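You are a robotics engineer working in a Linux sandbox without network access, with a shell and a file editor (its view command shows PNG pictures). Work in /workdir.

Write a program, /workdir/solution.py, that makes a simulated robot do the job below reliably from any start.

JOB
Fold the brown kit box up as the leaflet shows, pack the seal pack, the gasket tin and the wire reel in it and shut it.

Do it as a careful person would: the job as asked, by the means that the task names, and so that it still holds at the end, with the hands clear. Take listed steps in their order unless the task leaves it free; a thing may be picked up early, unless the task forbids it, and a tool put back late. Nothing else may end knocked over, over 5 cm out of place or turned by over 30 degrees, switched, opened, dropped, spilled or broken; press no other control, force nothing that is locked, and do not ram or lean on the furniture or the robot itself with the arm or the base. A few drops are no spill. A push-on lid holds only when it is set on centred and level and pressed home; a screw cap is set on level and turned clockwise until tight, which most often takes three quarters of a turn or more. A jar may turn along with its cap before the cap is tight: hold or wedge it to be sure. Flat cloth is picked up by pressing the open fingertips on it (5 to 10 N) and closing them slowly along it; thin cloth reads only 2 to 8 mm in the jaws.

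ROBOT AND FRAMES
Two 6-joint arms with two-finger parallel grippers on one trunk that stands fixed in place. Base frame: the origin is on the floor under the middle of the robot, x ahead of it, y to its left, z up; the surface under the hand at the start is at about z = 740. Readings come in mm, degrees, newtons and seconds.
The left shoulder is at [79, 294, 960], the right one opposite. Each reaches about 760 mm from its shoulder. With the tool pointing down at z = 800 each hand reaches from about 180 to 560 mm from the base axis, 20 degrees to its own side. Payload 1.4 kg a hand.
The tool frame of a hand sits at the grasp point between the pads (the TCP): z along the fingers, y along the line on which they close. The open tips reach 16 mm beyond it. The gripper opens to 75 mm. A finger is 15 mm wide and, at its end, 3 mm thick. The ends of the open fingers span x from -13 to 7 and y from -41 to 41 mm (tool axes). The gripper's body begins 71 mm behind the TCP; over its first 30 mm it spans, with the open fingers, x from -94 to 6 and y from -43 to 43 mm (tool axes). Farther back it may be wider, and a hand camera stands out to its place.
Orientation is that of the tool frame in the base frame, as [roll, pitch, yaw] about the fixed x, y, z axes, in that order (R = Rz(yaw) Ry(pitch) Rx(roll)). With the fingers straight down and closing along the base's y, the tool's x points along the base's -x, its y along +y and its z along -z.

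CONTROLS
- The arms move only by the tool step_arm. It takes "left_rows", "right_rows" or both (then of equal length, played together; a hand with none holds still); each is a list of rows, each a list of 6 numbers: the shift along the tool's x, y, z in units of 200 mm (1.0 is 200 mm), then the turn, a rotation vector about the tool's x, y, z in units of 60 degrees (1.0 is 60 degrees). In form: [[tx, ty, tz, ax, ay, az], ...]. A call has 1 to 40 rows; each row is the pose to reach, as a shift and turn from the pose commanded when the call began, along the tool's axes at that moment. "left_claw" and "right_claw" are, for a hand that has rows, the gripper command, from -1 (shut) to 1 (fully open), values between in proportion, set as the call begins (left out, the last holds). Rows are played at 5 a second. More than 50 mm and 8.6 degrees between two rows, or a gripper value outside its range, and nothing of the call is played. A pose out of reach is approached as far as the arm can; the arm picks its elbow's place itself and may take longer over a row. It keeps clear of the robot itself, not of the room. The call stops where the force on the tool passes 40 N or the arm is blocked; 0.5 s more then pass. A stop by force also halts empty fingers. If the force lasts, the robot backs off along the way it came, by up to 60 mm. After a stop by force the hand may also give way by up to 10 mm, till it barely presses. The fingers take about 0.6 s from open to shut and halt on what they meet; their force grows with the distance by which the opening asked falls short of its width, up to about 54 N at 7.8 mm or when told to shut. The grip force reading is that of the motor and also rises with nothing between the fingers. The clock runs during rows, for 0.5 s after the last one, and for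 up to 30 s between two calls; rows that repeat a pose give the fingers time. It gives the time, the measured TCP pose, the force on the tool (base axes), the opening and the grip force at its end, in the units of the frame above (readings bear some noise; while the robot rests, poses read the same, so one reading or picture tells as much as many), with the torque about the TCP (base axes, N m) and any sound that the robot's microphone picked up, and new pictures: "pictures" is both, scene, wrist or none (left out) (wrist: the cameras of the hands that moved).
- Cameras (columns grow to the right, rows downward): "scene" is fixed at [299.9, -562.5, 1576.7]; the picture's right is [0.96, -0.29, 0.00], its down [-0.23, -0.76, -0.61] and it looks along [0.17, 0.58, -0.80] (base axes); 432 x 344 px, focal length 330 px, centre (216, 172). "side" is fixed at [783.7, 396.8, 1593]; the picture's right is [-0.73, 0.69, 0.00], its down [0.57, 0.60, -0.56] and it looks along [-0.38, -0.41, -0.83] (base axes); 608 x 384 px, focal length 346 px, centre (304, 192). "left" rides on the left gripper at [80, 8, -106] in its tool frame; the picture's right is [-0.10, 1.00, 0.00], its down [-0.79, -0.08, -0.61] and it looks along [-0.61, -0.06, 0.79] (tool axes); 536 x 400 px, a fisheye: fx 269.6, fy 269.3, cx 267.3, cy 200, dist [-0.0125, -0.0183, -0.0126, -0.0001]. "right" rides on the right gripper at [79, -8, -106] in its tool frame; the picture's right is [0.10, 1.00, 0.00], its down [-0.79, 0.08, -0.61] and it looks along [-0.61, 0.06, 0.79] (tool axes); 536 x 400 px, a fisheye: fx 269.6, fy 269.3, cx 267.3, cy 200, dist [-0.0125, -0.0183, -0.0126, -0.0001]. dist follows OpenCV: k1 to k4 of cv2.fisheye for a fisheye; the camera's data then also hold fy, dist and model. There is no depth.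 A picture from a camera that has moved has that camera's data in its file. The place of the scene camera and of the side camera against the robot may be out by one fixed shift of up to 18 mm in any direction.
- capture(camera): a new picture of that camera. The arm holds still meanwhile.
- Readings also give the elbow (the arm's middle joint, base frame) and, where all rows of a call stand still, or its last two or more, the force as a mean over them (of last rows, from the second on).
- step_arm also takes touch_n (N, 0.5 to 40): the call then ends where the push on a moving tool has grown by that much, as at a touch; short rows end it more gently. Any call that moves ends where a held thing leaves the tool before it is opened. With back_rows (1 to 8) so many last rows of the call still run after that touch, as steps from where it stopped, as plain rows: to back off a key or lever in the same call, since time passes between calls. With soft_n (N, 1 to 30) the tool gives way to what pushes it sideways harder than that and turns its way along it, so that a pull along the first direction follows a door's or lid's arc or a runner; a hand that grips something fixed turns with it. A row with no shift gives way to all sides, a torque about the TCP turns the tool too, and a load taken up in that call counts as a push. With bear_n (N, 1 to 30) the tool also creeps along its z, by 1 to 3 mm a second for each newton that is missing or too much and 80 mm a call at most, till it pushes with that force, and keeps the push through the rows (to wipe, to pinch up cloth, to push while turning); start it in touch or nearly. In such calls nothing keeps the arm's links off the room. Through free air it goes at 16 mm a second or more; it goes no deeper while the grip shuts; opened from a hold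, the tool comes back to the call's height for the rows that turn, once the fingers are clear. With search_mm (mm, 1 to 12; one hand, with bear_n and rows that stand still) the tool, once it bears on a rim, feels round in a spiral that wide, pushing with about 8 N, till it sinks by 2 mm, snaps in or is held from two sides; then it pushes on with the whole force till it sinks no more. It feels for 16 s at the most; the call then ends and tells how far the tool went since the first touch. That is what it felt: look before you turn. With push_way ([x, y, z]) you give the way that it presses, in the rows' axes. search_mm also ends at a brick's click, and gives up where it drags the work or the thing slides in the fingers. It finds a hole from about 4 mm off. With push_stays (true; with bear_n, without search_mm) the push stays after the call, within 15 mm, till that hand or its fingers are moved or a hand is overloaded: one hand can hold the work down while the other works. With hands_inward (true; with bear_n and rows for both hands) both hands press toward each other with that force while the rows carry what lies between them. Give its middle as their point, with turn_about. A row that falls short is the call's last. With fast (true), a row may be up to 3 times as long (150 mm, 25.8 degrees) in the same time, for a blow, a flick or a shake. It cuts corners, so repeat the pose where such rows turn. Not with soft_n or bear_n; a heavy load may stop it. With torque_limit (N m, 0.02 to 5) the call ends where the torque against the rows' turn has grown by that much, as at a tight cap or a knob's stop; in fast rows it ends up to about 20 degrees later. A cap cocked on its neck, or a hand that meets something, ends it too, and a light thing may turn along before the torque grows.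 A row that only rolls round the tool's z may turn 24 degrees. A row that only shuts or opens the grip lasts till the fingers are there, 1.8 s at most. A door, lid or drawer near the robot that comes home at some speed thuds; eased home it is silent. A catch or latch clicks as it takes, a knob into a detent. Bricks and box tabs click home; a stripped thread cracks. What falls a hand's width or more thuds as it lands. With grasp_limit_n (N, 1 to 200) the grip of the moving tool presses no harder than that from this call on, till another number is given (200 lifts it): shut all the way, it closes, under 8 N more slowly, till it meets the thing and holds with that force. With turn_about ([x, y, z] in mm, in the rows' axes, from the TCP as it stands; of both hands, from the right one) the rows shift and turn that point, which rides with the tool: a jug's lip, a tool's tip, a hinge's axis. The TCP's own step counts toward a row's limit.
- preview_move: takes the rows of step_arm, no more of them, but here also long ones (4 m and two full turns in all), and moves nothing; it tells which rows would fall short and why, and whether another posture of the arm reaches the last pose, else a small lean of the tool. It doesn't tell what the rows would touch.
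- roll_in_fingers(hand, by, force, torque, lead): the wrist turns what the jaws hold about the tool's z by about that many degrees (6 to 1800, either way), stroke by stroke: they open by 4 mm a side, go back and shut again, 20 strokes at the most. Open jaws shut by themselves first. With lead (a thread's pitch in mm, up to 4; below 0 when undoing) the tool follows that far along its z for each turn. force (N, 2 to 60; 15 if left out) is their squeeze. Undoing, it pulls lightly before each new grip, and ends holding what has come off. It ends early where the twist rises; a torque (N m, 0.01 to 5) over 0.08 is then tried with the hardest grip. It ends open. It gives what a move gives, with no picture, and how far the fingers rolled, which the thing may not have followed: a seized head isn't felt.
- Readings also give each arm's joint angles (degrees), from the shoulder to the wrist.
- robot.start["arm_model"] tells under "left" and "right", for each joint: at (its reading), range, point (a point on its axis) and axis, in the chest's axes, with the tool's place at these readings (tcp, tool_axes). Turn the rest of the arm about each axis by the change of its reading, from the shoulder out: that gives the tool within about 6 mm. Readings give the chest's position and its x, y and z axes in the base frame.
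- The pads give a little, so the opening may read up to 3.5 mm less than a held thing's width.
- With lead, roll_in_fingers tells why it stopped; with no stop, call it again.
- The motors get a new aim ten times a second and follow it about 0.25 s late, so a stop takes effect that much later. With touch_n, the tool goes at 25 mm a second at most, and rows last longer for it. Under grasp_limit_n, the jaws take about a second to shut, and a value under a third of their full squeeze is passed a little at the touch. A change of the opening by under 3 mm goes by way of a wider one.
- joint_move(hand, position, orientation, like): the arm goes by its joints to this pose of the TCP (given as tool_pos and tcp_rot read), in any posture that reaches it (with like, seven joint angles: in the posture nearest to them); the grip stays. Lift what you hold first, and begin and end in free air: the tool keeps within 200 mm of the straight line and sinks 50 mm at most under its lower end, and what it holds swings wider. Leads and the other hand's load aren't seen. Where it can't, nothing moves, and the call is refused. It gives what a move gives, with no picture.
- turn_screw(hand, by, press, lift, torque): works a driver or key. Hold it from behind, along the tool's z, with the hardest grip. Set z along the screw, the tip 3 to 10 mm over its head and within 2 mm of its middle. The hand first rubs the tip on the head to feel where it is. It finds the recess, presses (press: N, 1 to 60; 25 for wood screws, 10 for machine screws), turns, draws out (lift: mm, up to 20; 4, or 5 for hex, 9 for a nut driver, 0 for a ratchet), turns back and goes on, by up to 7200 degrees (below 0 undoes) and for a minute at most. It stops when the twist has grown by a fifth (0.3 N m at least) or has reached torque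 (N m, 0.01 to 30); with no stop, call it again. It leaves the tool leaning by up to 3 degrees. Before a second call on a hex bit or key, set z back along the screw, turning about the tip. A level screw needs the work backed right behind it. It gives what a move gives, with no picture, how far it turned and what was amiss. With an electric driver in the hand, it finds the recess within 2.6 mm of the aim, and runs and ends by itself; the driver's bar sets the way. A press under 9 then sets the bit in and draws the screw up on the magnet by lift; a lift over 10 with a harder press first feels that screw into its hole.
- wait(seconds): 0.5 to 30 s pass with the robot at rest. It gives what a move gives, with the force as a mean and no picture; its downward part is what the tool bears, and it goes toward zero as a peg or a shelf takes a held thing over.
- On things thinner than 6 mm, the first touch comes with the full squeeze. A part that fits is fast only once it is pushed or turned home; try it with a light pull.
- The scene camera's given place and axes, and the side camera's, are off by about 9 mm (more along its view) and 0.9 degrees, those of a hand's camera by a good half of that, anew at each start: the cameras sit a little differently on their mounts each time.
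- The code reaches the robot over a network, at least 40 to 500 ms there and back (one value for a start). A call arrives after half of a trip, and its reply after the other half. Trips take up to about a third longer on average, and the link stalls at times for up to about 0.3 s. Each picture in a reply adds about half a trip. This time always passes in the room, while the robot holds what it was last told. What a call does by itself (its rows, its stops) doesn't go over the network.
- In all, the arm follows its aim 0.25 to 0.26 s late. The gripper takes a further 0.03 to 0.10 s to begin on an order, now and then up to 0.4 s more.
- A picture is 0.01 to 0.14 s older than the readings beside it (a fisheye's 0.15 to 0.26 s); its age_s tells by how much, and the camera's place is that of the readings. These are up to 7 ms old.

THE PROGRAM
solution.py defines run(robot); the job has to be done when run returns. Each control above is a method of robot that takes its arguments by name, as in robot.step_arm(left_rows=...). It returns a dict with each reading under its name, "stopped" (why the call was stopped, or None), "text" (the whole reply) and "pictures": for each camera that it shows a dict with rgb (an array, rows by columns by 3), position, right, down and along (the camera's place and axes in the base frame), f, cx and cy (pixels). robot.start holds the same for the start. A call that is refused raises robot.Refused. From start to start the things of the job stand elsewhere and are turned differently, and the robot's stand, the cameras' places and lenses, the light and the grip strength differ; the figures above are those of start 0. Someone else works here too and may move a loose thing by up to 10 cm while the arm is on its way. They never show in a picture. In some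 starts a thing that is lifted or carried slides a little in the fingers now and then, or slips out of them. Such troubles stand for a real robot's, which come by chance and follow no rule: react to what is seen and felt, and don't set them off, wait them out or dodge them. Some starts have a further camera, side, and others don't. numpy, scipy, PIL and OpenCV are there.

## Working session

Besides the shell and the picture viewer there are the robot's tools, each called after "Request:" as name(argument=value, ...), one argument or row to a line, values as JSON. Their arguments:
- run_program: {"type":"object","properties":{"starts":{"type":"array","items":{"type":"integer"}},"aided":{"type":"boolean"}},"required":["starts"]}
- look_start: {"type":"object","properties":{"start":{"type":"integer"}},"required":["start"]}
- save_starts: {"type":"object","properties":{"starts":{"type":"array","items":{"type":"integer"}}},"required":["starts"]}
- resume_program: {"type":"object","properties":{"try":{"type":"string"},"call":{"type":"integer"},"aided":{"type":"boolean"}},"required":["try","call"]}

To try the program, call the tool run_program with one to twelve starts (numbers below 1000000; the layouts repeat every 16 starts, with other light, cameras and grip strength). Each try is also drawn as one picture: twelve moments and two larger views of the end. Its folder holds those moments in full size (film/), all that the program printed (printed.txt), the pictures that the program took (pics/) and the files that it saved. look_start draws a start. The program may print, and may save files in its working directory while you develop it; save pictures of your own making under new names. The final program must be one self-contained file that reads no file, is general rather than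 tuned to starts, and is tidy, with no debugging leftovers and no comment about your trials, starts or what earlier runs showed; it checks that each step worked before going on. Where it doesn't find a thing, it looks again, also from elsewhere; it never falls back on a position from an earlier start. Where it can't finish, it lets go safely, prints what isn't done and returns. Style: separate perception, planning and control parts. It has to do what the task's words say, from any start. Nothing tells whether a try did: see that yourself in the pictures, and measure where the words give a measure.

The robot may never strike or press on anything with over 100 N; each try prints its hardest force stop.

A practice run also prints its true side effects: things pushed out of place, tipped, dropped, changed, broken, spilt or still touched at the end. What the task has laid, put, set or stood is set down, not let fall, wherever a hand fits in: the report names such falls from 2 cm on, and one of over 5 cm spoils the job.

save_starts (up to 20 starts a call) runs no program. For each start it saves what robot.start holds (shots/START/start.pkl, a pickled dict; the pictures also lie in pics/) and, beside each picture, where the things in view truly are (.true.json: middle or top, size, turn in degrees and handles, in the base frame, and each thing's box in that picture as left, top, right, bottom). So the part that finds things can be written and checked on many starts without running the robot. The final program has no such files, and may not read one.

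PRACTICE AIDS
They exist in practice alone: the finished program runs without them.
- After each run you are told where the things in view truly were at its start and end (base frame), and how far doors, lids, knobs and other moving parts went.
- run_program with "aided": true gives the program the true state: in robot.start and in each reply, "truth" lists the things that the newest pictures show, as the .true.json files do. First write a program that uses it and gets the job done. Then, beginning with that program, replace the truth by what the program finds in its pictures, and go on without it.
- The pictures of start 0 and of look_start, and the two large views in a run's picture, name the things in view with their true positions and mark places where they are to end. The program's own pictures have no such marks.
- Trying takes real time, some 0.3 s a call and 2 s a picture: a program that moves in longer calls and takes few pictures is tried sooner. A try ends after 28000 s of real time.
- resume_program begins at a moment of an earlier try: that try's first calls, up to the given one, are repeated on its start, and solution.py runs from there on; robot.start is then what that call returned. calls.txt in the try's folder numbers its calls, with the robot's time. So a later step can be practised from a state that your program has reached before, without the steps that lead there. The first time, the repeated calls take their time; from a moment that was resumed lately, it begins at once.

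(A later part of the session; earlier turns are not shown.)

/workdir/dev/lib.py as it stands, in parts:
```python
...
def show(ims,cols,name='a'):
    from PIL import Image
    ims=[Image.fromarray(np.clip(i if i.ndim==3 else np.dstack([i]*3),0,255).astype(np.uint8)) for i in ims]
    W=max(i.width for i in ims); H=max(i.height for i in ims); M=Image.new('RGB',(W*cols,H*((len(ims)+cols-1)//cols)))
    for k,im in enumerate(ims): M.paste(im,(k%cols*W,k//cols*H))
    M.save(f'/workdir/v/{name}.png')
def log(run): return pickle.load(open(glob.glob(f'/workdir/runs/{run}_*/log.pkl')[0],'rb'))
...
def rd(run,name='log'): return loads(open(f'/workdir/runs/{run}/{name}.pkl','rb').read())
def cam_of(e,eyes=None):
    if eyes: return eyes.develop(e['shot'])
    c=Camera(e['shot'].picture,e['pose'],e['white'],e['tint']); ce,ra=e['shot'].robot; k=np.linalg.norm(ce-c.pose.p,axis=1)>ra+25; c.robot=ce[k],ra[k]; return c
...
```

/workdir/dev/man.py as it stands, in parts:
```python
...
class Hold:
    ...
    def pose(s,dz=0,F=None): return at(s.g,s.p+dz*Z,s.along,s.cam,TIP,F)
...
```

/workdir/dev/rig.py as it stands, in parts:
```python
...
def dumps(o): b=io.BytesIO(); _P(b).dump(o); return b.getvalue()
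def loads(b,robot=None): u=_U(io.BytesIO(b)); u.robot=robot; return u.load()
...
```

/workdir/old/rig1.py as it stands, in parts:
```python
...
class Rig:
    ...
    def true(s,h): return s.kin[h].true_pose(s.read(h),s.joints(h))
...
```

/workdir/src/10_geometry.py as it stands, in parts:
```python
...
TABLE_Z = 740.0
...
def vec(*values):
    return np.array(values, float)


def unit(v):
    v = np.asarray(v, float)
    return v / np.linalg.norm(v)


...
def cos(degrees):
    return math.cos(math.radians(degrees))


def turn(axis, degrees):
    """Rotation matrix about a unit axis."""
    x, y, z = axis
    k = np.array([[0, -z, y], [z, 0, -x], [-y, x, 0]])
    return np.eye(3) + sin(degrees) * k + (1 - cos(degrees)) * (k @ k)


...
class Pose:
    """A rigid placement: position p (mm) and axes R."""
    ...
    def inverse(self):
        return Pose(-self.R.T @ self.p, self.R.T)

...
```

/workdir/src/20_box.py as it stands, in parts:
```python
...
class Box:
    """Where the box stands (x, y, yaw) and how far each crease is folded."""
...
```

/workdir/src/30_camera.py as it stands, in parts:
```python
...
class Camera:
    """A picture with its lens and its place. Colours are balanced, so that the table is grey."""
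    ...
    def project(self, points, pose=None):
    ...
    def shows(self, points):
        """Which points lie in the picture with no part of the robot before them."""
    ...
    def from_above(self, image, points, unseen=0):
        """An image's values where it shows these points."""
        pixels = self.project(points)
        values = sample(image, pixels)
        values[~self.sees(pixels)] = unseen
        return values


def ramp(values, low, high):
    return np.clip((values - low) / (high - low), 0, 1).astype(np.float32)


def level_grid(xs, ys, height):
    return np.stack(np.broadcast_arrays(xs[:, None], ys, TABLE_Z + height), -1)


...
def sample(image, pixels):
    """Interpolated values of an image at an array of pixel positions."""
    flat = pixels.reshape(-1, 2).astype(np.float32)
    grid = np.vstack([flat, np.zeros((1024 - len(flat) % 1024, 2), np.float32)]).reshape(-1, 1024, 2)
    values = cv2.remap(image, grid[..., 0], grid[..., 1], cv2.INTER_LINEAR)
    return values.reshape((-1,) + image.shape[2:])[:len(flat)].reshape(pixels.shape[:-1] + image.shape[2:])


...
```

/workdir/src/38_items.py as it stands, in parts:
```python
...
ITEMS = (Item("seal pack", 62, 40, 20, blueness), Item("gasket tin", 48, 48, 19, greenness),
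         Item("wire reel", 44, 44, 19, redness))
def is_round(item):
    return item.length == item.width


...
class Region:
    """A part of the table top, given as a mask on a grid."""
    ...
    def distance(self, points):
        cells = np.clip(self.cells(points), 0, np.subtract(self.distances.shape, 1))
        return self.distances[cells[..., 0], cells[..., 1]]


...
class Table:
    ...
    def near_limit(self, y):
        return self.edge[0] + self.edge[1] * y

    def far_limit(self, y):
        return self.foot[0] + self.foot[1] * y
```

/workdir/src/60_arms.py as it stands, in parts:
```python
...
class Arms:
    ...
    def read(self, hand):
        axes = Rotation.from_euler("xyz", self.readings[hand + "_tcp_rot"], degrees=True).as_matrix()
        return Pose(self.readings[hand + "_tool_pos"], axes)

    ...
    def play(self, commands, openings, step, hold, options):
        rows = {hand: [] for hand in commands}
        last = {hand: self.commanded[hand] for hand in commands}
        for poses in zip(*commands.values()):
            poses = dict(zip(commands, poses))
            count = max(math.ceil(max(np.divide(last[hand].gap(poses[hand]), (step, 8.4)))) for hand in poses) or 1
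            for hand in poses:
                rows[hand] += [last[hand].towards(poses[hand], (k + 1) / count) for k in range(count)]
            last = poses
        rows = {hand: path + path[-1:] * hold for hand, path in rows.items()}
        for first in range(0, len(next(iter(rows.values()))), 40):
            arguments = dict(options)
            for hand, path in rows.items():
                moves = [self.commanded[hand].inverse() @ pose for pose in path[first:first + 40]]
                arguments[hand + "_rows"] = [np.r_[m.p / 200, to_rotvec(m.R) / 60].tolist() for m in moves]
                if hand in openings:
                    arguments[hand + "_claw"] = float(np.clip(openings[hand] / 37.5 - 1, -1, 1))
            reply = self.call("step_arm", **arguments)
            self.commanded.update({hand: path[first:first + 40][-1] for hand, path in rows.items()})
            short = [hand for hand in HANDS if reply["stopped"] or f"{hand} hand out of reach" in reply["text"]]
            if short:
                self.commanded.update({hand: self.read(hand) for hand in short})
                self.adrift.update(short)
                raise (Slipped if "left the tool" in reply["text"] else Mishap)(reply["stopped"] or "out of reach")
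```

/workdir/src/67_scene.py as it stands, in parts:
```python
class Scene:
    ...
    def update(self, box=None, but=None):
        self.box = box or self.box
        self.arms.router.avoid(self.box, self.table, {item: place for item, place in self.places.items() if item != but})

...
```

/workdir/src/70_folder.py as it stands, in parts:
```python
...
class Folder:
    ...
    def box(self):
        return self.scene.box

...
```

```bash
cd /workdir; cat > /tmp/t3.py <<'EOF'
exec(open('/workdir/dev/lib.py').read())
ims=[]
for run in ('063_start13','063_start14','063_start4'):
    out,S=rd(run,'out'); L=rd(run)
    for name,tag,p,ks,t in out:
        if t.get('tilt',0)<20 or name=='wire reel' and tag=='down': continue
        for k in ks[:2]:
            c=cam_of(L[k]); x,y=c.project(vec(*t['centre'])).astype(int); im=np.pad(c.rgb,((80,80),(80,80),(0,0)))[y:y+160,x:x+160]; ims.append(cv2.resize(im,None,fx=1.3,fy=1.3))
show(ims,8)
EOF
python3 /tmp/t3.py; sed -n '/^class Fit/,$p' src/33_fit.py; grep -n "" runs/074_start64/calls.txt | sed -n '232,296p' | awk '{printf "%s %s %s | ",$1,$2,$4}' | sed 's/step_arm//g; s/[0-9]*://g'
```

```text
class Fit:
    """The box and the camera poses that best explain the card's borders in some pictures.

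    The spreads tell how far the box's values (by name) and the cameras (mm, degrees) may be from what is expected.
    """

    NOISE = 2.5  # pixels; neighbouring points err alike

    def __init__(self, cameras, box, spreads, camera_spread=(1.5, 0.3), first=None, reaches=(40, 30, 20, 14, 10, 7, 5, 3, 3)):
        self.cameras, self.expected, count = cameras, box, len(Box.NAMES)
        self.spreads = np.r_[[spreads.get(name, 0) for name in Box.NAMES], np.tile(np.repeat(camera_spread, 3), len(cameras))]
        self.state = np.zeros(len(self.spreads))
        if first is not None:
            self.state[:count] = [(first[name] - box[name]) / spreads.get(name, np.inf) for name in Box.NAMES]
        for reach in reaches:
            self.unpack()
            slopes, offsets = self.measure(reach)
            step = np.zeros(len(self.state))
            for _ in range(3):
                weights = 1 / (1 + ((offsets - slopes @ step) / (reach / 3)) ** 2) ** 2 / max(self.NOISE, reach / 1.5) ** 2
                self.information = slopes.T * weights @ slopes
                step = np.linalg.solve(self.information + np.eye(len(step)), slopes.T * weights @ offsets - self.state)
            self.state += step
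        self.unpack()
        self.doubts = dict(zip(Box.NAMES, self.spreads * np.sqrt(np.diag(np.linalg.inv(self.information + np.eye(len(step)))))))

    def unpack(self):
        changes = self.state * self.spreads
        self.box = Box({name: self.expected[name] + change for name, change in zip(Box.NAMES, changes)})
        self.eyes = [camera.pose @ small_pose(change) for camera, change in zip(self.cameras, changes[len(Box.NAMES):].reshape(-1, 6))]

    def measure(self, reach):
        """The offsets of the borders that are found, and how they change with the state."""
        count, all_slopes, all_offsets = len(Box.NAMES), [], []
        self.matched = self.missed = 0
        for k, (camera, eye) in enumerate(zip(self.cameras, self.eyes)):
            contour = Contour(camera, self.box, eye)
            offsets = contour.offsets(camera, reach)
            slopes = np.zeros((len(offsets), len(self.state)))
            for name in set(contour.names):
                own = contour.names == name
                slopes[own, :count] = (self.box.rates(name, contour.points[own]) * contour.gains[own]).sum(-1).T
            twist = np.radians(np.cross(contour.points - eye.p, contour.gains))
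            slopes[:, count + 6 * k:count + 6 * k + 6] = -np.hstack([contour.gains @ eye.R, twist @ eye.R])
            found = np.isfinite(offsets)
            telling = sample(camera.clear, contour.pixels + 3 * contour.normals) > 0.5
            self.matched += (np.abs(offsets) < 1.6).sum()
            self.missed += (telling & ~(np.abs(offsets) < 1.6)).sum()
            all_slopes.append(slopes[found] * self.spreads)
            all_offsets.append(offsets[found])
        return np.vstack(all_slopes), np.concatenate(all_offsets)

    @property
    def quality(self):
        return self.matched / (self.matched + self.missed + 10)


def measure_box(cameras, before, expected, fixed):
    """The fit of a box of which some values may have changed, presumably to those expected, and some are fixed."""
    spreads = {name: 3 for name in Box.NAMES if name not in fixed}
    spreads.update({"x": 12, "y": 12, "yaw": 4, **dict.fromkeys(expected, 12)})
    guess = before.changed(expected)
    fits = [Fit(cameras, guess, spreads)]
    if fits[0].quality < 0.6:
        fits += [Fit(cameras, find_moved_box(cameras, box), spreads) for box in (guess, before)]
    best = max(fits, key=lambda fit: fit.quality)
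    likeness = Likeness(cameras, best.eyes, best.box)
    creases = [name for name in Box.NAMES[3:] if name in expected]
    for box in (best.box, best.box.changed({name: before[name] for name in creases})):
        other = likeness.best_angles(box, creases)
        if all(max(abs(other[name] - fit.box[name]) for name in Box.NAMES) > 8 for fit in fits):
            fits.append(Fit(cameras, other, spreads, reaches=(10, 7, 5, 3, 3)))
    return max(fits, key=lambda fit: likeness(fit.box) + 1.5 * (fit.matched - fit.missed) + 10 * (fit is best))
232 571.9  | 233 576.1  | 234 577.8  | 235 579.5  | 236 582.5  | 237 585.6  | 238 588.5  | 239 590.6  | 240 592.3  | 241 594.5  | 242 595.7  | 243 597.4  | 244 598.7  | 245 600.4  | 246 605.3  | 247 606.2 joint_move | 248 607.1 joint_move | 249 609.2  | 250 609.3 capture | 251 609.6 capture | 252 615.1  | 253 615.3 capture | 254 615.5 capture | 255 622.4  | 256 626.0  | 257 629.9  | 258 633.1  | 259 634.8  | 260 636.5  | 261 639.6  | 262 642.7  | 263 645.4  | 264 647.4  | 265 649.1  | 266 651.3  | 267 652.6  | 268 654.2  | 269 655.5  | 270 657.2  | 271 662.2  | 272 663.1 joint_move | 273 664.0 joint_move | 274 665.7  | 275 665.8 capture | 276 666.1 capture | 277 671.4  | 278 671.5 capture | 279 671.8 capture | 280 678.8  | 281 682.2  | 282 686.1  | 283 689.4  | 284 691.1  | 285 692.8  | 286 695.9  | 287 699.0  | 288 701.7  | 289 703.8  | 290 705.4  | 291 707.1  | 292 710.2  | 293 711.5  | 294 712.8  | 295 717.4  | 296 719.1  | 
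```

View /workdir/v/a.png

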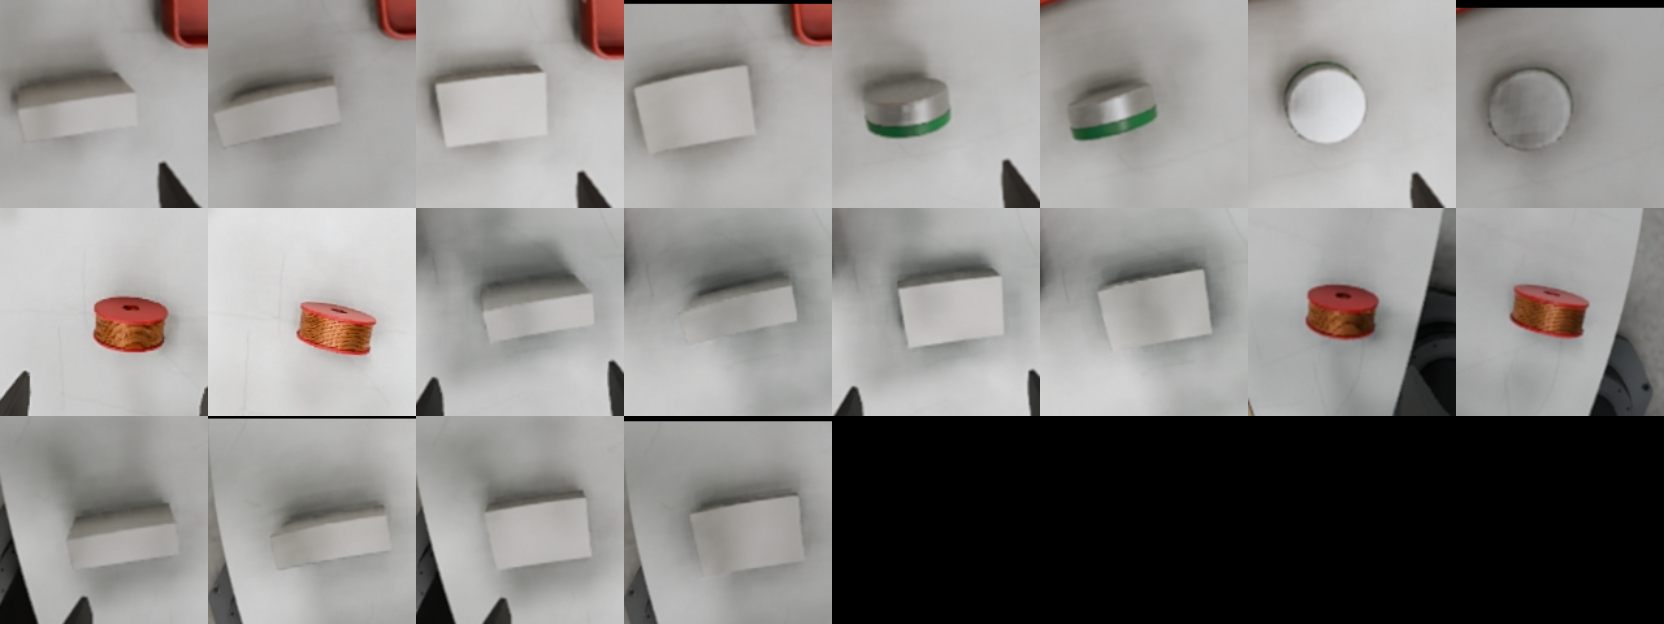

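```bash
cd /workdir; cat > /tmp/tum.py <<'EOF'
def edges_of(self,c=0.012):
    logs = np.log(self.rgb + 20)
    down, right = np.gradient(cv2.GaussianBlur(logs, (0, 0), 1) - cv2.GaussianBlur(logs, (0, 0), 3) * HP[0], axis=(0, 1))
    squares = ((down - 1j * right) ** 2).mean(-1)
    peak = cv2.dilate(np.abs(squares), np.ones((7, 7), np.uint8))
    squares /= PK[0] * peak + (1-PK[0])*np.abs(squares) + C[0] ** 2
    return np.dstack([squares.real, squares.imag]).astype(np.float32)
HP=[1];C=[0.008];PK=[0.2]
Camera.edges=cached_property(edges_of); Camera.edges.__set_name__(Camera,'edges')
def outline_of(item):
    if is_round(item):
        return np.array([item.width / 2 * turn(Z, angle) @ X for angle in range(0, 360, 20)])
    return np.array([(1, 1, 0), (-1, 1, 0), (-1, -1, 0), (1, -1, 0)]) * vec(item.length, item.width, 0) / 2
def item_edges(item):
    corners, up, samples = outline_of(item), item.height / 2 * Z, []
    for a, b, c in zip(corners, np.roll(corners, -1, 0), np.roll(corners, -2, 0)):
        face, following = unit(np.cross(b - a, Z)), unit(np.cross(c - b, Z))
        for start, end, other in ((a + up, b + up, Z), (a - up, b - up, -Z), (b - up, b + up, following)):
            points = np.linspace(start, end, 1 + 2 * round(np.linalg.norm(end - start) / 8))[1::2]
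            samples += [(point, unit(end - start), face, other) for point in points]
    return np.moveaxis(samples, 1, 0)
def match_edges(camera, edges, middles):
    points, tangents, faces, others = edges
    points = middles[:, None] + points
    first, second = (((camera.pose.p - points) * normals).sum(-1) > 0 for normals in (faces, others))
    pixels = camera.project(points)
    along = (camera.project(points + tangents) - pixels) @ (1, 1j)
    weights = np.abs(along) * ((first ^ second) + 0.5 * (first & second & ((faces * others).sum(-1) < 0.5)))
    agreement = (sample(camera.edges, pixels) @ (1, 1j) * along.conj() / along).real
    return (weights * agreement).sum(1) / weights.sum(1)
def find_tumbled(camera, item, spots, all=False):
    edges, found = item_edges(item), []
    for lie in (np.eye(3), turn(X, 90), turn(Y, 90))[:2 if is_round(item) else 3]:
        rise = (edges[0] @ lie[2]).max() * Z
        middles, yaws = spots + rise, range(0, 180, 15)
        for span in (4,1.5):
            scores = np.array([match_edges(camera, edges @ (turn(Z, yaw) @ lie).T, middles) for yaw in yaws])
            row, column = np.unravel_index(scores.argmax(), scores.shape)
            middle, yaw = middles[column], yaws[row]
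            steps = np.linspace(-span, span, 9)
            middles, yaws = level_grid(middle[0] + steps, middle[1] + steps, middle[2] - TABLE_Z).reshape(-1, 3), yaw + 3 * steps
        found.append((Pose(middle, turn(Z, yaw) @ lie) @ Pose(-item.height / 2 * Z), scores.max()))
    return found if all else max(found, key=lambda pair: pair[1])
EOF
cat > /tmp/t4.py <<'EOF'
exec(open('/workdir/dev/lib.py').read()); exec(open('/tmp/tum.py').read())
ims=[]
for run in ('063_start13','063_start14','063_start4'):
    out,S=rd(run,'out'); L=rd(run); T=S.box.pose@Box(L[out[0][3][0]]['box']).pose.inverse()
    for name,tag,p,ks,t in out:
        if t.get('tilt',0)<20 or name=='wire reel' and tag=='down': continue
        item=[i for i in ITEMS if i.name==name][0]; true=T(vec(*t['centre']))
        for k in ks:
            c=cam_of(L[k]); t0=time.time()
            sp=Region.GRID[::2,::2].reshape(-1,3); sp=sp[(np.abs(sp-true)[:,:2]<130).all(1)]
            sp=sp[(S.table.clutter.distance(sp)>8)&(sp[:,0]>S.table.near_limit(sp[:,1]))]
            busy=cv2.blur(np.linalg.norm(c.edges,axis=-1),(61,61)); n0=len(sp)
            F=find_tumbled(c,item,sp,True)
            print(run[-2:],name,tag,k,n0,'%.1fs'%(time.time()-t0),'busy %.2f med %.2f'%(c.from_above(busy,true[None])[0],np.median(c.from_above(busy,sp))),' '.join('%.2f %s'%(s,(P(item.height/2*Z)-true)[:2].round()) for P,s in F))
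            if k==ks[0]: ims.append(np.dstack([127+127*c.edges,127+0*c.edges[...,:1]]))
show(ims[:6],3)
EOF
python3 /tmp/t4.py
```

```text
13 seal pack side 29 2732 0.9s busy 0.28 med 0.11 0.32 [116.   8.] 0.31 [ 62. -91.] 0.32 [ 66. -81.]
13 seal pack side 30 2732 0.9s busy 0.27 med 0.08 0.35 [ -2. -15.] 0.57 [-2.  1.] 0.36 [ -42. -122.]
13 seal pack side 31 2732 0.9s busy 0.26 med 0.11 0.26 [42. 78.] 0.52 [-3.  2.] 0.34 [ -63. -131.]
13 seal pack down 32 2751 1.0s busy 0.18 med 0.11 0.77 [-2.  2.] 0.40 [-1.  2.] 0.32 [ 65. -83.]
13 seal pack down 33 2751 1.0s busy 0.15 med 0.09 0.69 [-2.  2.] 0.37 [ 0. 14.] 0.35 [ -40. -122.]
13 seal pack down 34 2751 1.0s busy 0.23 med 0.11 0.61 [-2.  3.] 0.36 [-2.  9.] 0.34 [9. 9.]
13 gasket tin side 38 3616 1.1s busy 0.38 med 0.10 0.29 [-127.   47.] 0.53 [-2.  3.]
13 gasket tin side 39 3616 1.1s busy 0.35 med 0.04 0.38 [-127.   49.] 0.41 [-4.  4.]
13 gasket tin side 40 3616 1.0s busy 0.24 med 0.11 0.32 [-127.   49.] 0.60 [-2.  3.]
13 gasket tin down 41 3581 1.1s busy 0.25 med 0.09 0.67 [-2.  3.] 0.36 [-87. -72.]
13 gasket tin down 42 3581 1.0s busy 0.31 med 0.03 0.57 [-2.  2.] 0.45 [ 114. -120.]
13 gasket tin down 43 3581 1.0s busy 0.19 med 0.09 0.66 [-1.  2.] 0.44 [-1.  7.]
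13 wire reel side 47 4167 1.2s busy 0.35 med 0.04 0.32 [4. 6.] 0.59 [4. 3.]
13 wire reel side 48 4167 1.2s busy 0.33 med 0.03 0.23 [ 5. 14.] 0.56 [5. 4.]
13 wire reel side 49 4167 1.2s busy 0.21 med 0.02 0.19 [-5.  9.] 0.46 [2. 2.]
14 seal pack side 33 3568 1.2s busy 0.29 med 0.10 0.30 [-108. -129.] 0.58 [1. 5.] 0.36 [ -95. -120.]
14 seal pack side 34 3568 1.2s busy 0.25 med 0.05 0.29 [-128.   11.] 0.53 [-1.  3.] 0.43 [8. 7.]
14 seal pack side 35 3568 1.2s busy 0.26 med 0.12 0.30 [-119.    7.] 0.60 [1. 6.] 0.39 [-4. 16.]
14 seal pack down 36 3538 1.2s busy 0.20 med 0.10 0.70 [1. 4.] 0.47 [1. 4.] 0.36 [ -94. -123.]
14 seal pack down 37 3538 1.2s busy 0.16 med 0.05 0.60 [-0.  3.] 0.38 [ -35. -127.] 0.38 [ -36. -129.]
14 seal pack down 38 3538 1.2s busy 0.23 med 0.11 0.74 [3. 5.] 0.39 [105. 117.] 0.34 [ -41. -113.]
14 wire reel side 51 2972 0.8s busy 0.38 med 0.08 0.36 [4. 4.] 0.42 [ 92. 108.]
14 wire reel side 52 2972 0.8s busy 0.37 med 0.05 0.26 [2. 8.] 0.62 [ 2. -2.]
14 wire reel side 53 2972 0.8s busy 0.26 med 0.12 0.38 [2. 3.] 0.60 [ 3. -2.]
t4 seal pack side 29 3057 1.1s busy 0.29 med 0.09 0.27 [ 2. 23.] 0.36 [ -60. -125.] 0.36 [-50. -85.]
t4 seal pack side 30 3057 1.1s busy 0.26 med 0.06 0.26 [ 1. -7.] 0.52 [0. 1.] 0.35 [ -39. -121.]
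t4 seal pack side 31 3057 1.0s busy 0.26 med 0.11 0.35 [104.  43.] 0.56 [1. 1.] 0.30 [  27. -133.]
t4 seal pack down 32 3054 1.0s busy 0.19 med 0.10 0.74 [0. 1.] 0.37 [ -59. -123.] 0.38 [-50. -87.]
t4 seal pack down 33 3054 1.1s busy 0.17 med 0.06 0.54 [0. 1.] 0.39 [ -43. -126.] 0.35 [ -41. -124.]
t4 seal pack down 34 3054 1.1s busy 0.20 med 0.11 0.67 [1. 1.] 0.34 [122.  54.] 0.30 [  20. -130.]
```

View /workdir/v/a.png

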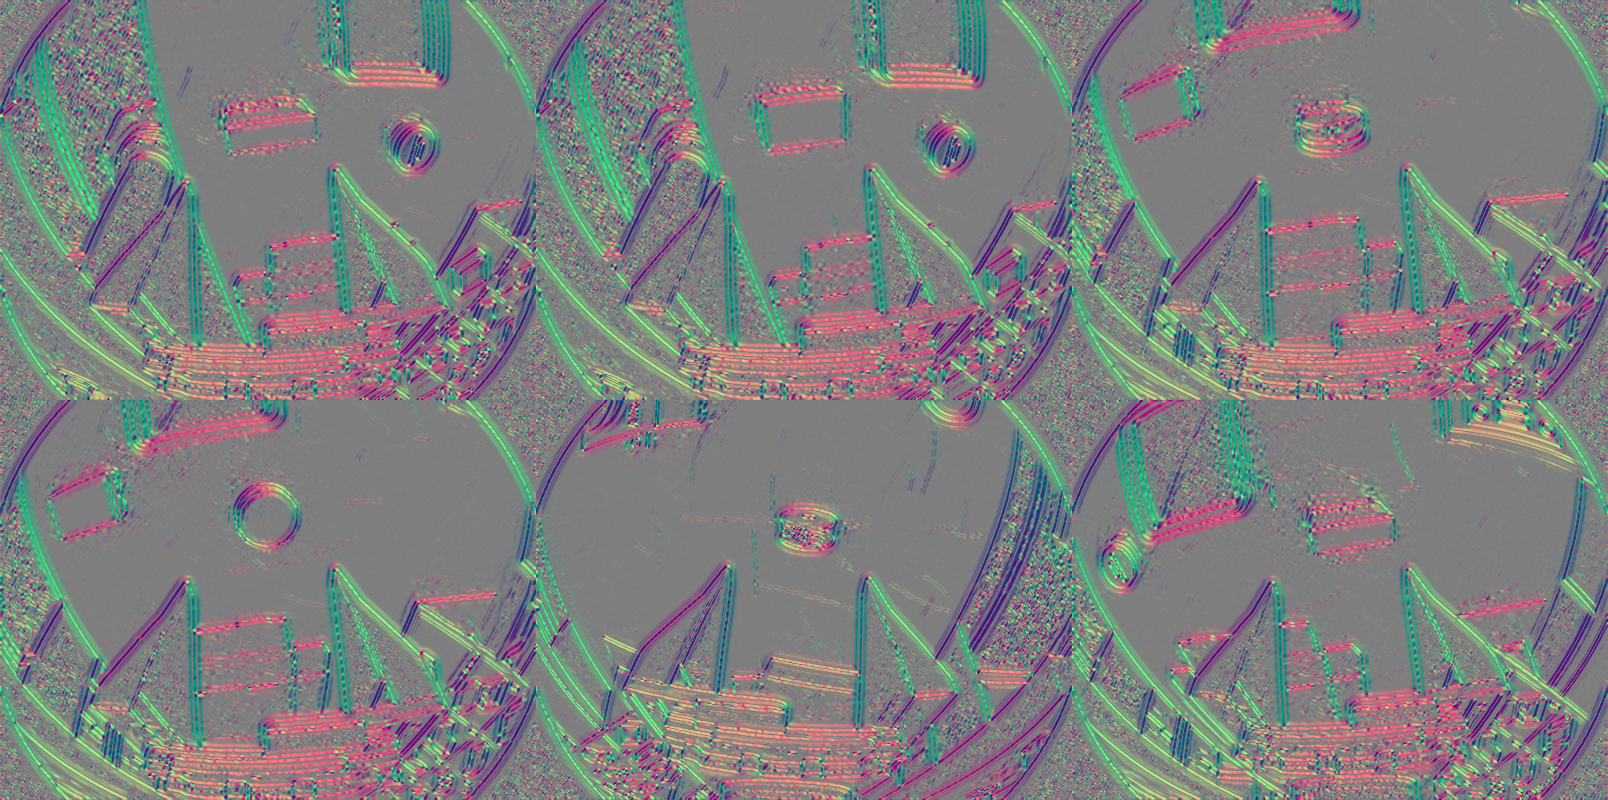

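```bash
cd /workdir; cat > /tmp/mkset.py <<'EOF'
exec(open('/workdir/dev/lib.py').read())
POS=[];NEG=[]
for run in ('063_start13','063_start14','063_start4'):
    out,S=rd(run,'out'); L=rd(run); T=S.box.pose@Box(L[out[0][3][0]]['box']).pose.inverse()
    for name,tag,p,ks,t in out:
        if t.get('tilt',0)<20 or name=='wire reel' and tag=='down': continue
        for k in ks: POS.append((L[k],name,T(vec(*t['centre'])),tag,S.table,[T(vec(*L[k]['truth'][i.name]['centre'])) for i in ITEMS if i.name!=name]))
for s in (63,64,65,66,67,68,69,70,72,73,74):
    run=f'074_start{s}'; out,table=rd(run,'out'); n=0
    for name,p,t,logs,box,places in out[::3]:
        T=box.pose@Box(logs[0]['box']).pose.inverse()
        for e in logs[-1:]+logs[n%2:n%2+1]:
            NEG.append((e,None,box.pose.p if e is logs[-1] else box.pose((0,-100*(n%2),0)),None,table,[T(vec(*logs[-1]['truth'][i.name]['centre'])) for i in ITEMS]))
        n+=1
open('/tmp/tset.pkl','wb').write(dumps((POS,NEG))); print(len(POS),len(NEG))
EOF
python3 /tmp/mkset.py
cat > /tmp/tum.py <<'EOF'
PAR=dict(s=1.2,hp=0.0,c=0.008,pk=0.3,mean=0.7,chroma=0.3,inner=0.5)
def edges_of(self):
    logs = np.log(self.rgb + 20)
    grey = logs @ np.float32((0.3,0.6,0.1))
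    logs = grey[...,None]+PAR['chroma']*(logs-grey[...,None])
    down, right = np.gradient(cv2.GaussianBlur(logs, (0, 0), PAR['s']) - cv2.GaussianBlur(logs, (0, 0), 4) * PAR['hp'], axis=(0, 1))
    squares = ((down - 1j * right) ** 2).mean(-1)
    peak = cv2.dilate(np.abs(squares), np.ones((7, 7), np.uint8))
    squares /= PAR['pk'] * peak + (1-PAR['pk'])*np.abs(squares) + PAR['c'] ** 2
    e=np.dstack([squares.real, squares.imag]).astype(np.float32)
    return e-PAR['mean']*cv2.GaussianBlur(e,(0,0),12)
Camera.edges=cached_property(edges_of); Camera.edges.__set_name__(Camera,'edges')
def outline_of(item):
    if is_round(item):
        return np.array([item.width / 2 * turn(Z, angle) @ X for angle in range(0, 360, 20)])
    return np.array([(1, 1, 0), (-1, 1, 0), (-1, -1, 0), (1, -1, 0)]) * vec(item.length, item.width, 0) / 2
def item_edges(item):
    corners, up, samples = outline_of(item), item.height / 2 * Z, []
    for a, b, c in zip(corners, np.roll(corners, -1, 0), np.roll(corners, -2, 0)):
        face, following = unit(np.cross(b - a, Z)), unit(np.cross(c - b, Z))
        for start, end, other in ((a + up, b + up, Z), (a - up, b - up, -Z), (b - up, b + up, following)):
            points = np.linspace(start, end, 1 + 2 * round(np.linalg.norm(end - start) / 8))[1::2]
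            samples += [(point, unit(end - start), face, other) for point in points]
    return np.moveaxis(samples, 1, 0)
def match_edges(camera, edges, middles):
    points, tangents, faces, others = edges
    points = middles[:, None] + points
    first, second = (((camera.pose.p - points) * normals).sum(-1) > 0 for normals in (faces, others))
    pixels = camera.project(points)
    along = (camera.project(points + tangents) - pixels) @ (1, 1j)
    weights = np.abs(along) * ((first ^ second) + PAR['inner'] * (first & second & ((faces * others).sum(-1) < 0.5)))
    agreement = (sample(camera.edges, pixels) @ (1, 1j) * along.conj() / along).real
    foreign = sample(np.maximum(camera.card, 1 - camera.clear), (pixels + pixels.mean(1, keepdims=True)) / 2).mean(1)
    return (weights * agreement).sum(1) / (weights.sum(1)+2) - 0.4*ramp(foreign,0.3,1)
def find_tumbled(camera, item, spots, all=False,K=4):
    edges, found = item_edges(item), []
    for lie in (np.eye(3), turn(X, 90), turn(Y, 90))[:2 if is_round(item) else 3]:
        rise = (edges[0] @ lie[2]).max() * Z
        middles, yaws = spots + rise, range(0, 180, 15)
        middles=middles[camera.shows(middles)]
        if not len(middles): continue
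        for span,keep in ((2.5,K),(1,1),(0,1)):
            scores = np.array([match_edges(camera, edges @ (turn(Z, yaw) @ lie).T, middles) for yaw in yaws])
            yaw=yaws[scores.max(1).argmax()]
            best=middles[np.argsort(-scores.max(0))[:keep]]
            steps = np.linspace(-span, span, 5)
            middles=(best[:,None]+level_grid(steps,steps,-TABLE_Z).reshape(-1,3)).reshape(-1,3); yaws=range(0,180,5) if keep>1 else range(yaw-4,yaw+5,2)
        found.append((Pose(best[0], turn(Z, yaw) @ lie) @ Pose(-item.height / 2 * Z), scores.max()))
    return found if all else max(found, key=lambda pair: pair[1])
def spots_for(c,near,table,others):
    sp=Region.GRID[::2,::2].reshape(-1,3); sp=sp[(np.abs(sp-near)[:,:2]<130).all(1)]
    ok=(table.clutter.distance(sp)>8)&(sp[:,0]>table.near_limit(sp[:,1]))&(sp[:,0]<table.far_limit(sp[:,1]))
    for o in others: ok&=np.linalg.norm((sp-o)[:,:2],axis=1)>32
    sp=sp[ok]; f=cv2.blur(np.maximum(c.card,1-c.clear),(21,21))
    return sp[c.from_above(f,sp+15*Z,1)<0.9]
EOF
cat > /tmp/t5.py <<'EOF'
exec(open('/workdir/dev/lib.py').read()); exec(open('/tmp/tum.py').read())
cv2.setNumThreads(1)
POS,NEG=loads(open('/tmp/tset.pkl','rb').read()); base=dict(PAR)
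for ch in eval(sys.argv[1]):
    PAR.update(base); PAR.update(ch); P=[];W=[];N=[]; t0=time.time()
    for e,name,true,tag,table,others in POS:
        item=[i for i in ITEMS if i.name==name][0]; c=cam_of(e); sp=spots_for(c,true,table,others); sp=sp[np.linalg.norm(sp-true,axis=1)<50]
        F=find_tumbled(c,item,sp,True,12); k=int(tag=='side'); ok=np.linalg.norm((F[k][0](item.height/2*Z)-true)[:2])<9
        P.append(F[k][1]*ok); W.append(P[-1]-max(f[1] for j,f in enumerate(F) if j!=k))
    for n,(e,_,near,_,table,others) in enumerate(NEG[::int(sys.argv[2])]+[(e,0,t,0,tb,o+[t]) for e,_,t,_,tb,o in POS[::4]]):
        c=cam_of(e); N.append(find_tumbled(c,ITEMS[n%3],spots_for(c,near,table,others),K=12)[1])
    f=lambda a:' '.join('%.2f'%x for x in a)
    print(ch,'pos',f(np.sort(P)[[0,1,2,5,15]]),'| margin',f(np.sort(W)[[0,1,5,15]]),'| neg',f(np.sort(N)[[-1,-2,-3,-6,len(N)//2]]),'%.0fs'%(time.time()-t0),flush=True)
EOF
export OMP_NUM_THREADS=1 OPENBLAS_NUM_THREADS=1
python3 /tmp/t5.py "[{},dict(hp=.6),dict(mean=0),dict(c=.005),dict(pk=.7)]" 5 > /tmp/o1 & python3 /tmp/t5.py "[dict(s=0.9),dict(s=1.5),dict(chroma=0),dict(inner=0),dict(pk=.1)]" 5 > /tmp/o2; wait; cat /tmp/o1 /tmp/o2
```

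```text
30 66
{} pos 0.00 0.00 0.00 0.41 0.49 | margin -0.42 -0.32 0.06 0.14 | neg 0.59 0.50 0.42 0.37 0.34 39s
{'hp': 0.6} pos 0.00 0.00 0.17 0.45 0.49 | margin -0.19 -0.16 0.12 0.22 | neg 0.53 0.44 0.38 0.34 0.30 38s
{'mean': 0} pos 0.00 0.00 0.00 0.53 0.58 | margin -0.54 -0.36 0.06 0.17 | neg 0.61 0.57 0.51 0.47 0.45 37s
{'c': 0.005} pos 0.00 0.00 0.00 0.43 0.49 | margin -0.47 -0.36 0.05 0.14 | neg 0.59 0.50 0.42 0.41 0.37 37s
{'pk': 0.7} pos 0.00 0.00 0.00 0.35 0.43 | margin -0.39 -0.25 0.03 0.13 | neg 0.54 0.47 0.38 0.35 0.32 38s
{'s': 0.9} pos 0.00 0.00 0.00 0.42 0.49 | margin -0.42 -0.30 0.08 0.16 | neg 0.58 0.50 0.41 0.37 0.33 40s
{'s': 1.5} pos 0.00 0.00 0.00 0.42 0.50 | margin -0.32 -0.22 0.04 0.14 | neg 0.60 0.50 0.41 0.36 0.34 38s
{'chroma': 0} pos 0.00 0.00 0.00 0.41 0.49 | margin -0.42 -0.32 0.06 0.15 | neg 0.59 0.50 0.42 0.37 0.34 37s
{'inner': 0} pos 0.00 0.00 0.00 0.00 0.45 | margin -0.42 -0.42 -0.22 0.11 | neg 0.55 0.50 0.42 0.39 0.35 36s
{'pk': 0.1} pos 0.00 0.00 0.23 0.49 0.56 | margin -0.40 -0.23 0.06 0.17 | neg 0.62 0.52 0.45 0.40 0.36 36s
```

```bash
cd /workdir; cat > /tmp/t6.py <<'EOF'
exec(open('/workdir/dev/lib.py').read()); exec(open('/tmp/tum.py').read())
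POS,NEG=loads(open('/tmp/tset.pkl','rb').read()); PAR.update(hp=.6,pk=.1); ims=[]
def pic(c,item,P,sp,txt):
    im=np.clip(c.rgb,0,255).astype(np.uint8).copy()
    for p in c.project(sp[::3]): cv2.circle(im,tuple(p.astype(int).tolist()),0,(0,0,255))
    for p in c.project((P@Pose(item.height/2*Z))(item_edges(item)[0])): cv2.circle(im,tuple(p.astype(int).tolist()),1,(255,0,0))
    cv2.putText(im,txt,(5,20),0,.6,(255,255,0),2); return im
for e,name,true,tag,table,others in POS:
    item=[i for i in ITEMS if i.name==name][0]; c=cam_of(e); sp=spots_for(c,true,table,others); sp=sp[np.linalg.norm(sp-true,axis=1)<50]
    F=find_tumbled(c,item,sp,True,12); k=int(tag=='side'); ok=np.linalg.norm((F[k][0](item.height/2*Z)-true)[:2])<9
    if F[k][1]*ok<.35: ims.append(pic(c,item,F[k][0],sp,'pos %.2f'%F[k][1]))
N=[]
for n,(e,_,near,_,table,others) in enumerate(NEG[::5]+[(e,0,t,0,tb,o+[t]) for e,_,t,_,tb,o in POS[::4]]):
    c=cam_of(e); sp=spots_for(c,near,table,others); P,s=find_tumbled(c,ITEMS[n%3],sp,K=12); N.append((s,n,pic(c,ITEMS[n%3],P,sp,'neg %.2f'%s)))
show(ims[:3]+[x[2] for x in sorted(N,reverse=True)[:6]],3)
EOF
python3 /tmp/t6.py
```

```text
(no output)
```

View /workdir/v/a.png

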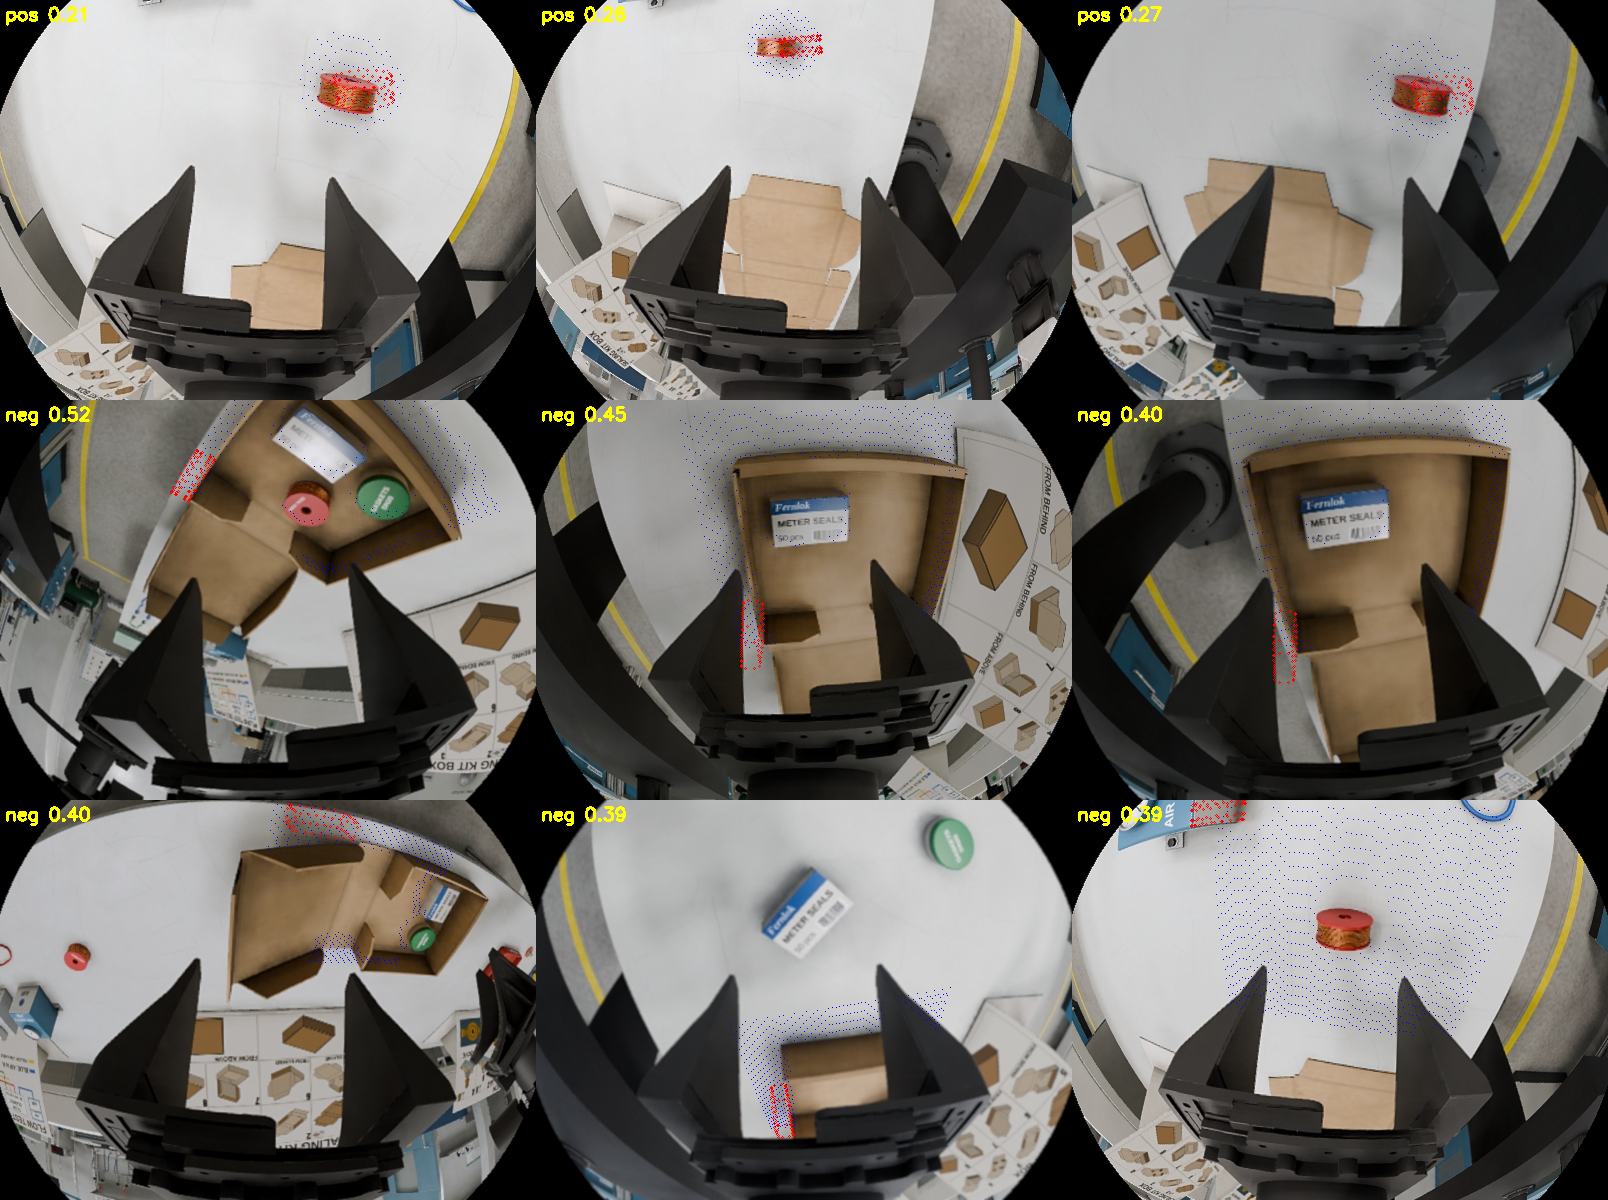

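```bash
cd /workdir; python3 - <<'EOF'
s=open('/tmp/tum.py').read()
s=s.replace("hp=0.0,c=0.008,pk=0.3,mean=0.7","hp=0.6,c=0.008,pk=0.1,bal=0.85,mean=0.0")
s=s.replace("""    foreign = sample(np.maximum(camera.card, 1 - camera.clear), (pixels + pixels.mean(1, keepdims=True)) / 2).mean(1)
    return (weights * agreement).sum(1) / (weights.sum(1)+2) - 0.4*ramp(foreign,0.3,1)""",
"""    ways=along/along.conj(); main=(weights*agreement*ways).sum(1,keepdims=True)
    weights=weights*(1-PAR['bal']*np.cos(np.angle(ways)-np.angle(main)))
    return (weights * agreement).sum(1) / (weights.sum(1)+2)""")
s=s.replace("f=cv2.blur(np.maximum(c.card,1-c.clear),(21,21))","f=cv2.blur(1-c.clear,(21,21))")
open('/tmp/tum.py','w').write(s)
EOF
export OMP_NUM_THREADS=1 OPENBLAS_NUM_THREADS=1
python3 /tmp/t5.py "[{},dict(hp=.85),dict(mean=0.5),dict(c=.005),dict(pk=0),dict(bal=1)]" 4 > /tmp/o1 & python3 /tmp/t5.py "[dict(s=0.9),dict(s=1.5),dict(chroma=0),dict(inner=1),dict(pk=.3),dict(bal=.6)]" 4 > /tmp/o2; wait; cat /tmp/o1 /tmp/o2
```

```text
{} pos 0.46 0.48 0.48 0.53 0.63 | margin 0.06 0.10 0.18 0.25 | neg 0.58 0.57 0.57 0.51 0.42 48s
{'hp': 0.85} pos 0.42 0.48 0.49 0.52 0.61 | margin 0.06 0.11 0.17 0.26 | neg 0.57 0.53 0.52 0.47 0.38 48s
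{'mean': 0.5} pos 0.44 0.46 0.48 0.53 0.59 | margin 0.08 0.09 0.19 0.26 | neg 0.53 0.53 0.50 0.50 0.41 46s
{'c': 0.005} pos 0.46 0.49 0.49 0.56 0.66 | margin 0.10 0.10 0.17 0.25 | neg 0.59 0.57 0.57 0.54 0.49 46s
{'pk': 0} pos 0.56 0.59 0.62 0.64 0.72 | margin 0.07 0.10 0.17 0.25 | neg 0.71 0.70 0.69 0.65 0.54 45s
{'bal': 1} pos 0.44 0.45 0.49 0.52 0.63 | margin 0.07 0.10 0.17 0.23 | neg 0.62 0.61 0.59 0.56 0.43 45s
{'s': 0.9} pos 0.43 0.44 0.46 0.52 0.64 | margin 0.13 0.15 0.19 0.27 | neg 0.55 0.55 0.55 0.50 0.41 49s
{'s': 1.5} pos 0.47 0.47 0.52 0.52 0.64 | margin 0.02 0.05 0.17 0.25 | neg 0.59 0.59 0.59 0.55 0.43 49s
{'chroma': 0} pos 0.45 0.48 0.48 0.53 0.63 | margin 0.06 0.10 0.18 0.26 | neg 0.58 0.57 0.57 0.51 0.42 47s
{'inner': 1} pos 0.45 0.48 0.48 0.54 0.64 | margin 0.06 0.13 0.16 0.24 | neg 0.58 0.57 0.56 0.55 0.42 46s
{'pk': 0.3} pos 0.38 0.39 0.43 0.46 0.54 | margin 0.05 0.10 0.17 0.24 | neg 0.49 0.48 0.47 0.43 0.36 44s
{'bal': 0.6} pos 0.48 0.53 0.54 0.57 0.64 | margin 0.07 0.14 0.19 0.27 | neg 0.55 0.53 0.52 0.46 0.41 45s
```

```bash
cd /workdir; cat > /tmp/mkset.py <<'EOF'
exec(open('/workdir/dev/lib.py').read())
POS=[];NEG=[]
for run in ('063_start13','063_start14','063_start4'):
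    out,S=rd(run,'out'); L=rd(run); T=S.box.pose@Box(L[out[0][3][0]]['box']).pose.inverse()
    for name,tag,p,ks,t in out:
        if t.get('tilt',0)<20 or name=='wire reel' and tag=='down': continue
        for a,b in ((0,1),(0,2)): POS.append(([L[ks[a]],L[ks[b]]],name,T(vec(*t['centre'])),tag,S.table,[T(vec(*L[ks[0]]['truth'][i.name]['centre'])) for i in ITEMS if i.name!=name]))
for s in (63,64,65,66,67,68,69,70,72,73,74):
    run=f'074_start{s}'; out,table=rd(run,'out'); n=0
    for name,p,t,logs,box,places in out[::3]:
        T=box.pose@Box(logs[0]['box']).pose.inverse()
        NEG.append((logs[-1:]+logs[:1],None,box.pose((0,-100*(n%2),0)),None,table,[T(vec(*logs[-1]['truth'][i.name]['centre'])) for i in ITEMS]))
        n+=1
open('/tmp/tset.pkl','wb').write(dumps((POS,NEG))); print(len(POS),len(NEG))
EOF
python3 /tmp/mkset.py
python3 - <<'EOF'
s=open('/tmp/tum.py').read()
s=s.replace("bal=0.85","bal=0.6,pen=0.5")
s=s[:s.index("def find_tumbled")]+'''
def find_tumbled(cameras, item, spots, all=False,K=4):
    edges, found = item_edges(item), []
    foreign=[cv2.blur(np.maximum(c.card, 1 - c.clear)*(1-cv2.dilate(item.hue(*np.moveaxis(c.tints,-1,0))*c.clear,np.ones((19,19),np.uint8))),(15,15)) for c in cameras]
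    for lie in (np.eye(3), turn(X, 90), turn(Y, 90))[:2 if is_round(item) else 3]:
        rise = (edges[0] @ lie[2]).max() * Z
        middles, yaws = spots + rise, range(0, 180, 15)
        for span,keep in ((2.5,K),(1,1),(0,1)):
            scores=np.zeros((len(yaws),len(middles))); views=0
            for c,f in zip(cameras,foreign):
                shown=c.shows(middles); views=views+shown
                if shown.any(): scores[:,shown]+=[match_edges(c, edges @ (turn(Z, yaw) @ lie).T, middles[shown]) for yaw in yaws]-PAR['pen']*c.from_above(f,middles[shown])
            scores/=np.maximum(views,1.4)
            yaw=yaws[scores.max(1).argmax()]
            best=middles[np.argsort(-scores.max(0))[:keep]]
            steps = np.linspace(-span, span, 5)
            middles=(best[:,None]+level_grid(steps,steps,-TABLE_Z).reshape(-1,3)).reshape(-1,3); yaws=range(0,180,5) if keep>1 else range(yaw-4,yaw+5,2)
        found.append((Pose(best[0], turn(Z, yaw) @ lie) @ Pose(-item.height / 2 * Z), scores.max()))
    return found if all else max(found, key=lambda pair: pair[1])
def spots_for(c,near,table,others):
    sp=Region.GRID[::2,::2].reshape(-1,3); sp=sp[(np.abs(sp-near)[:,:2]<130).all(1)]
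    ok=(table.clutter.distance(sp)>8)&(sp[:,0]>table.near_limit(sp[:,1]))&(sp[:,0]<table.far_limit(sp[:,1]))
    for o in others: ok&=np.linalg.norm((sp-o)[:,:2],axis=1)>32
    return sp[ok]
_co=cam_of
def cam_of(es): return [_co(e) for e in es]
'''
open('/tmp/tum.py','w').write(s)
EOF
export OMP_NUM_THREADS=1 OPENBLAS_NUM_THREADS=1
python3 /tmp/t5.py "[{},dict(hp=.85),dict(mean=0.5)]" 2 > /tmp/o1 & python3 /tmp/t5.py "[dict(chroma=0),dict(pen=0),dict(bal=0)]" 2 > /tmp/o2; wait; cat /tmp/o1 /tmp/o2
```

```text
20 33
{} pos 0.46 0.49 0.53 0.58 0.69 | margin 0.16 0.24 0.28 0.35 | neg 0.31 0.31 0.29 0.27 0.24 74s
{'hp': 0.85} pos 0.44 0.46 0.52 0.55 0.68 | margin 0.19 0.19 0.26 0.36 | neg 0.31 0.30 0.26 0.24 0.22 74s
{'mean': 0.5} pos 0.41 0.46 0.49 0.53 0.64 | margin 0.13 0.21 0.27 0.33 | neg 0.29 0.29 0.28 0.25 0.22 80s
{'chroma': 0} pos 0.46 0.48 0.53 0.58 0.69 | margin 0.16 0.24 0.28 0.35 | neg 0.31 0.31 0.29 0.28 0.24 75s
{'pen': 0} pos 0.46 0.49 0.53 0.58 0.69 | margin 0.16 0.24 0.28 0.35 | neg 0.42 0.39 0.38 0.36 0.31 74s
{'bal': 0} pos 0.51 0.57 0.58 0.63 0.69 | margin 0.18 0.21 0.29 0.37 | neg 0.48 0.38 0.35 0.32 0.30 80s
```

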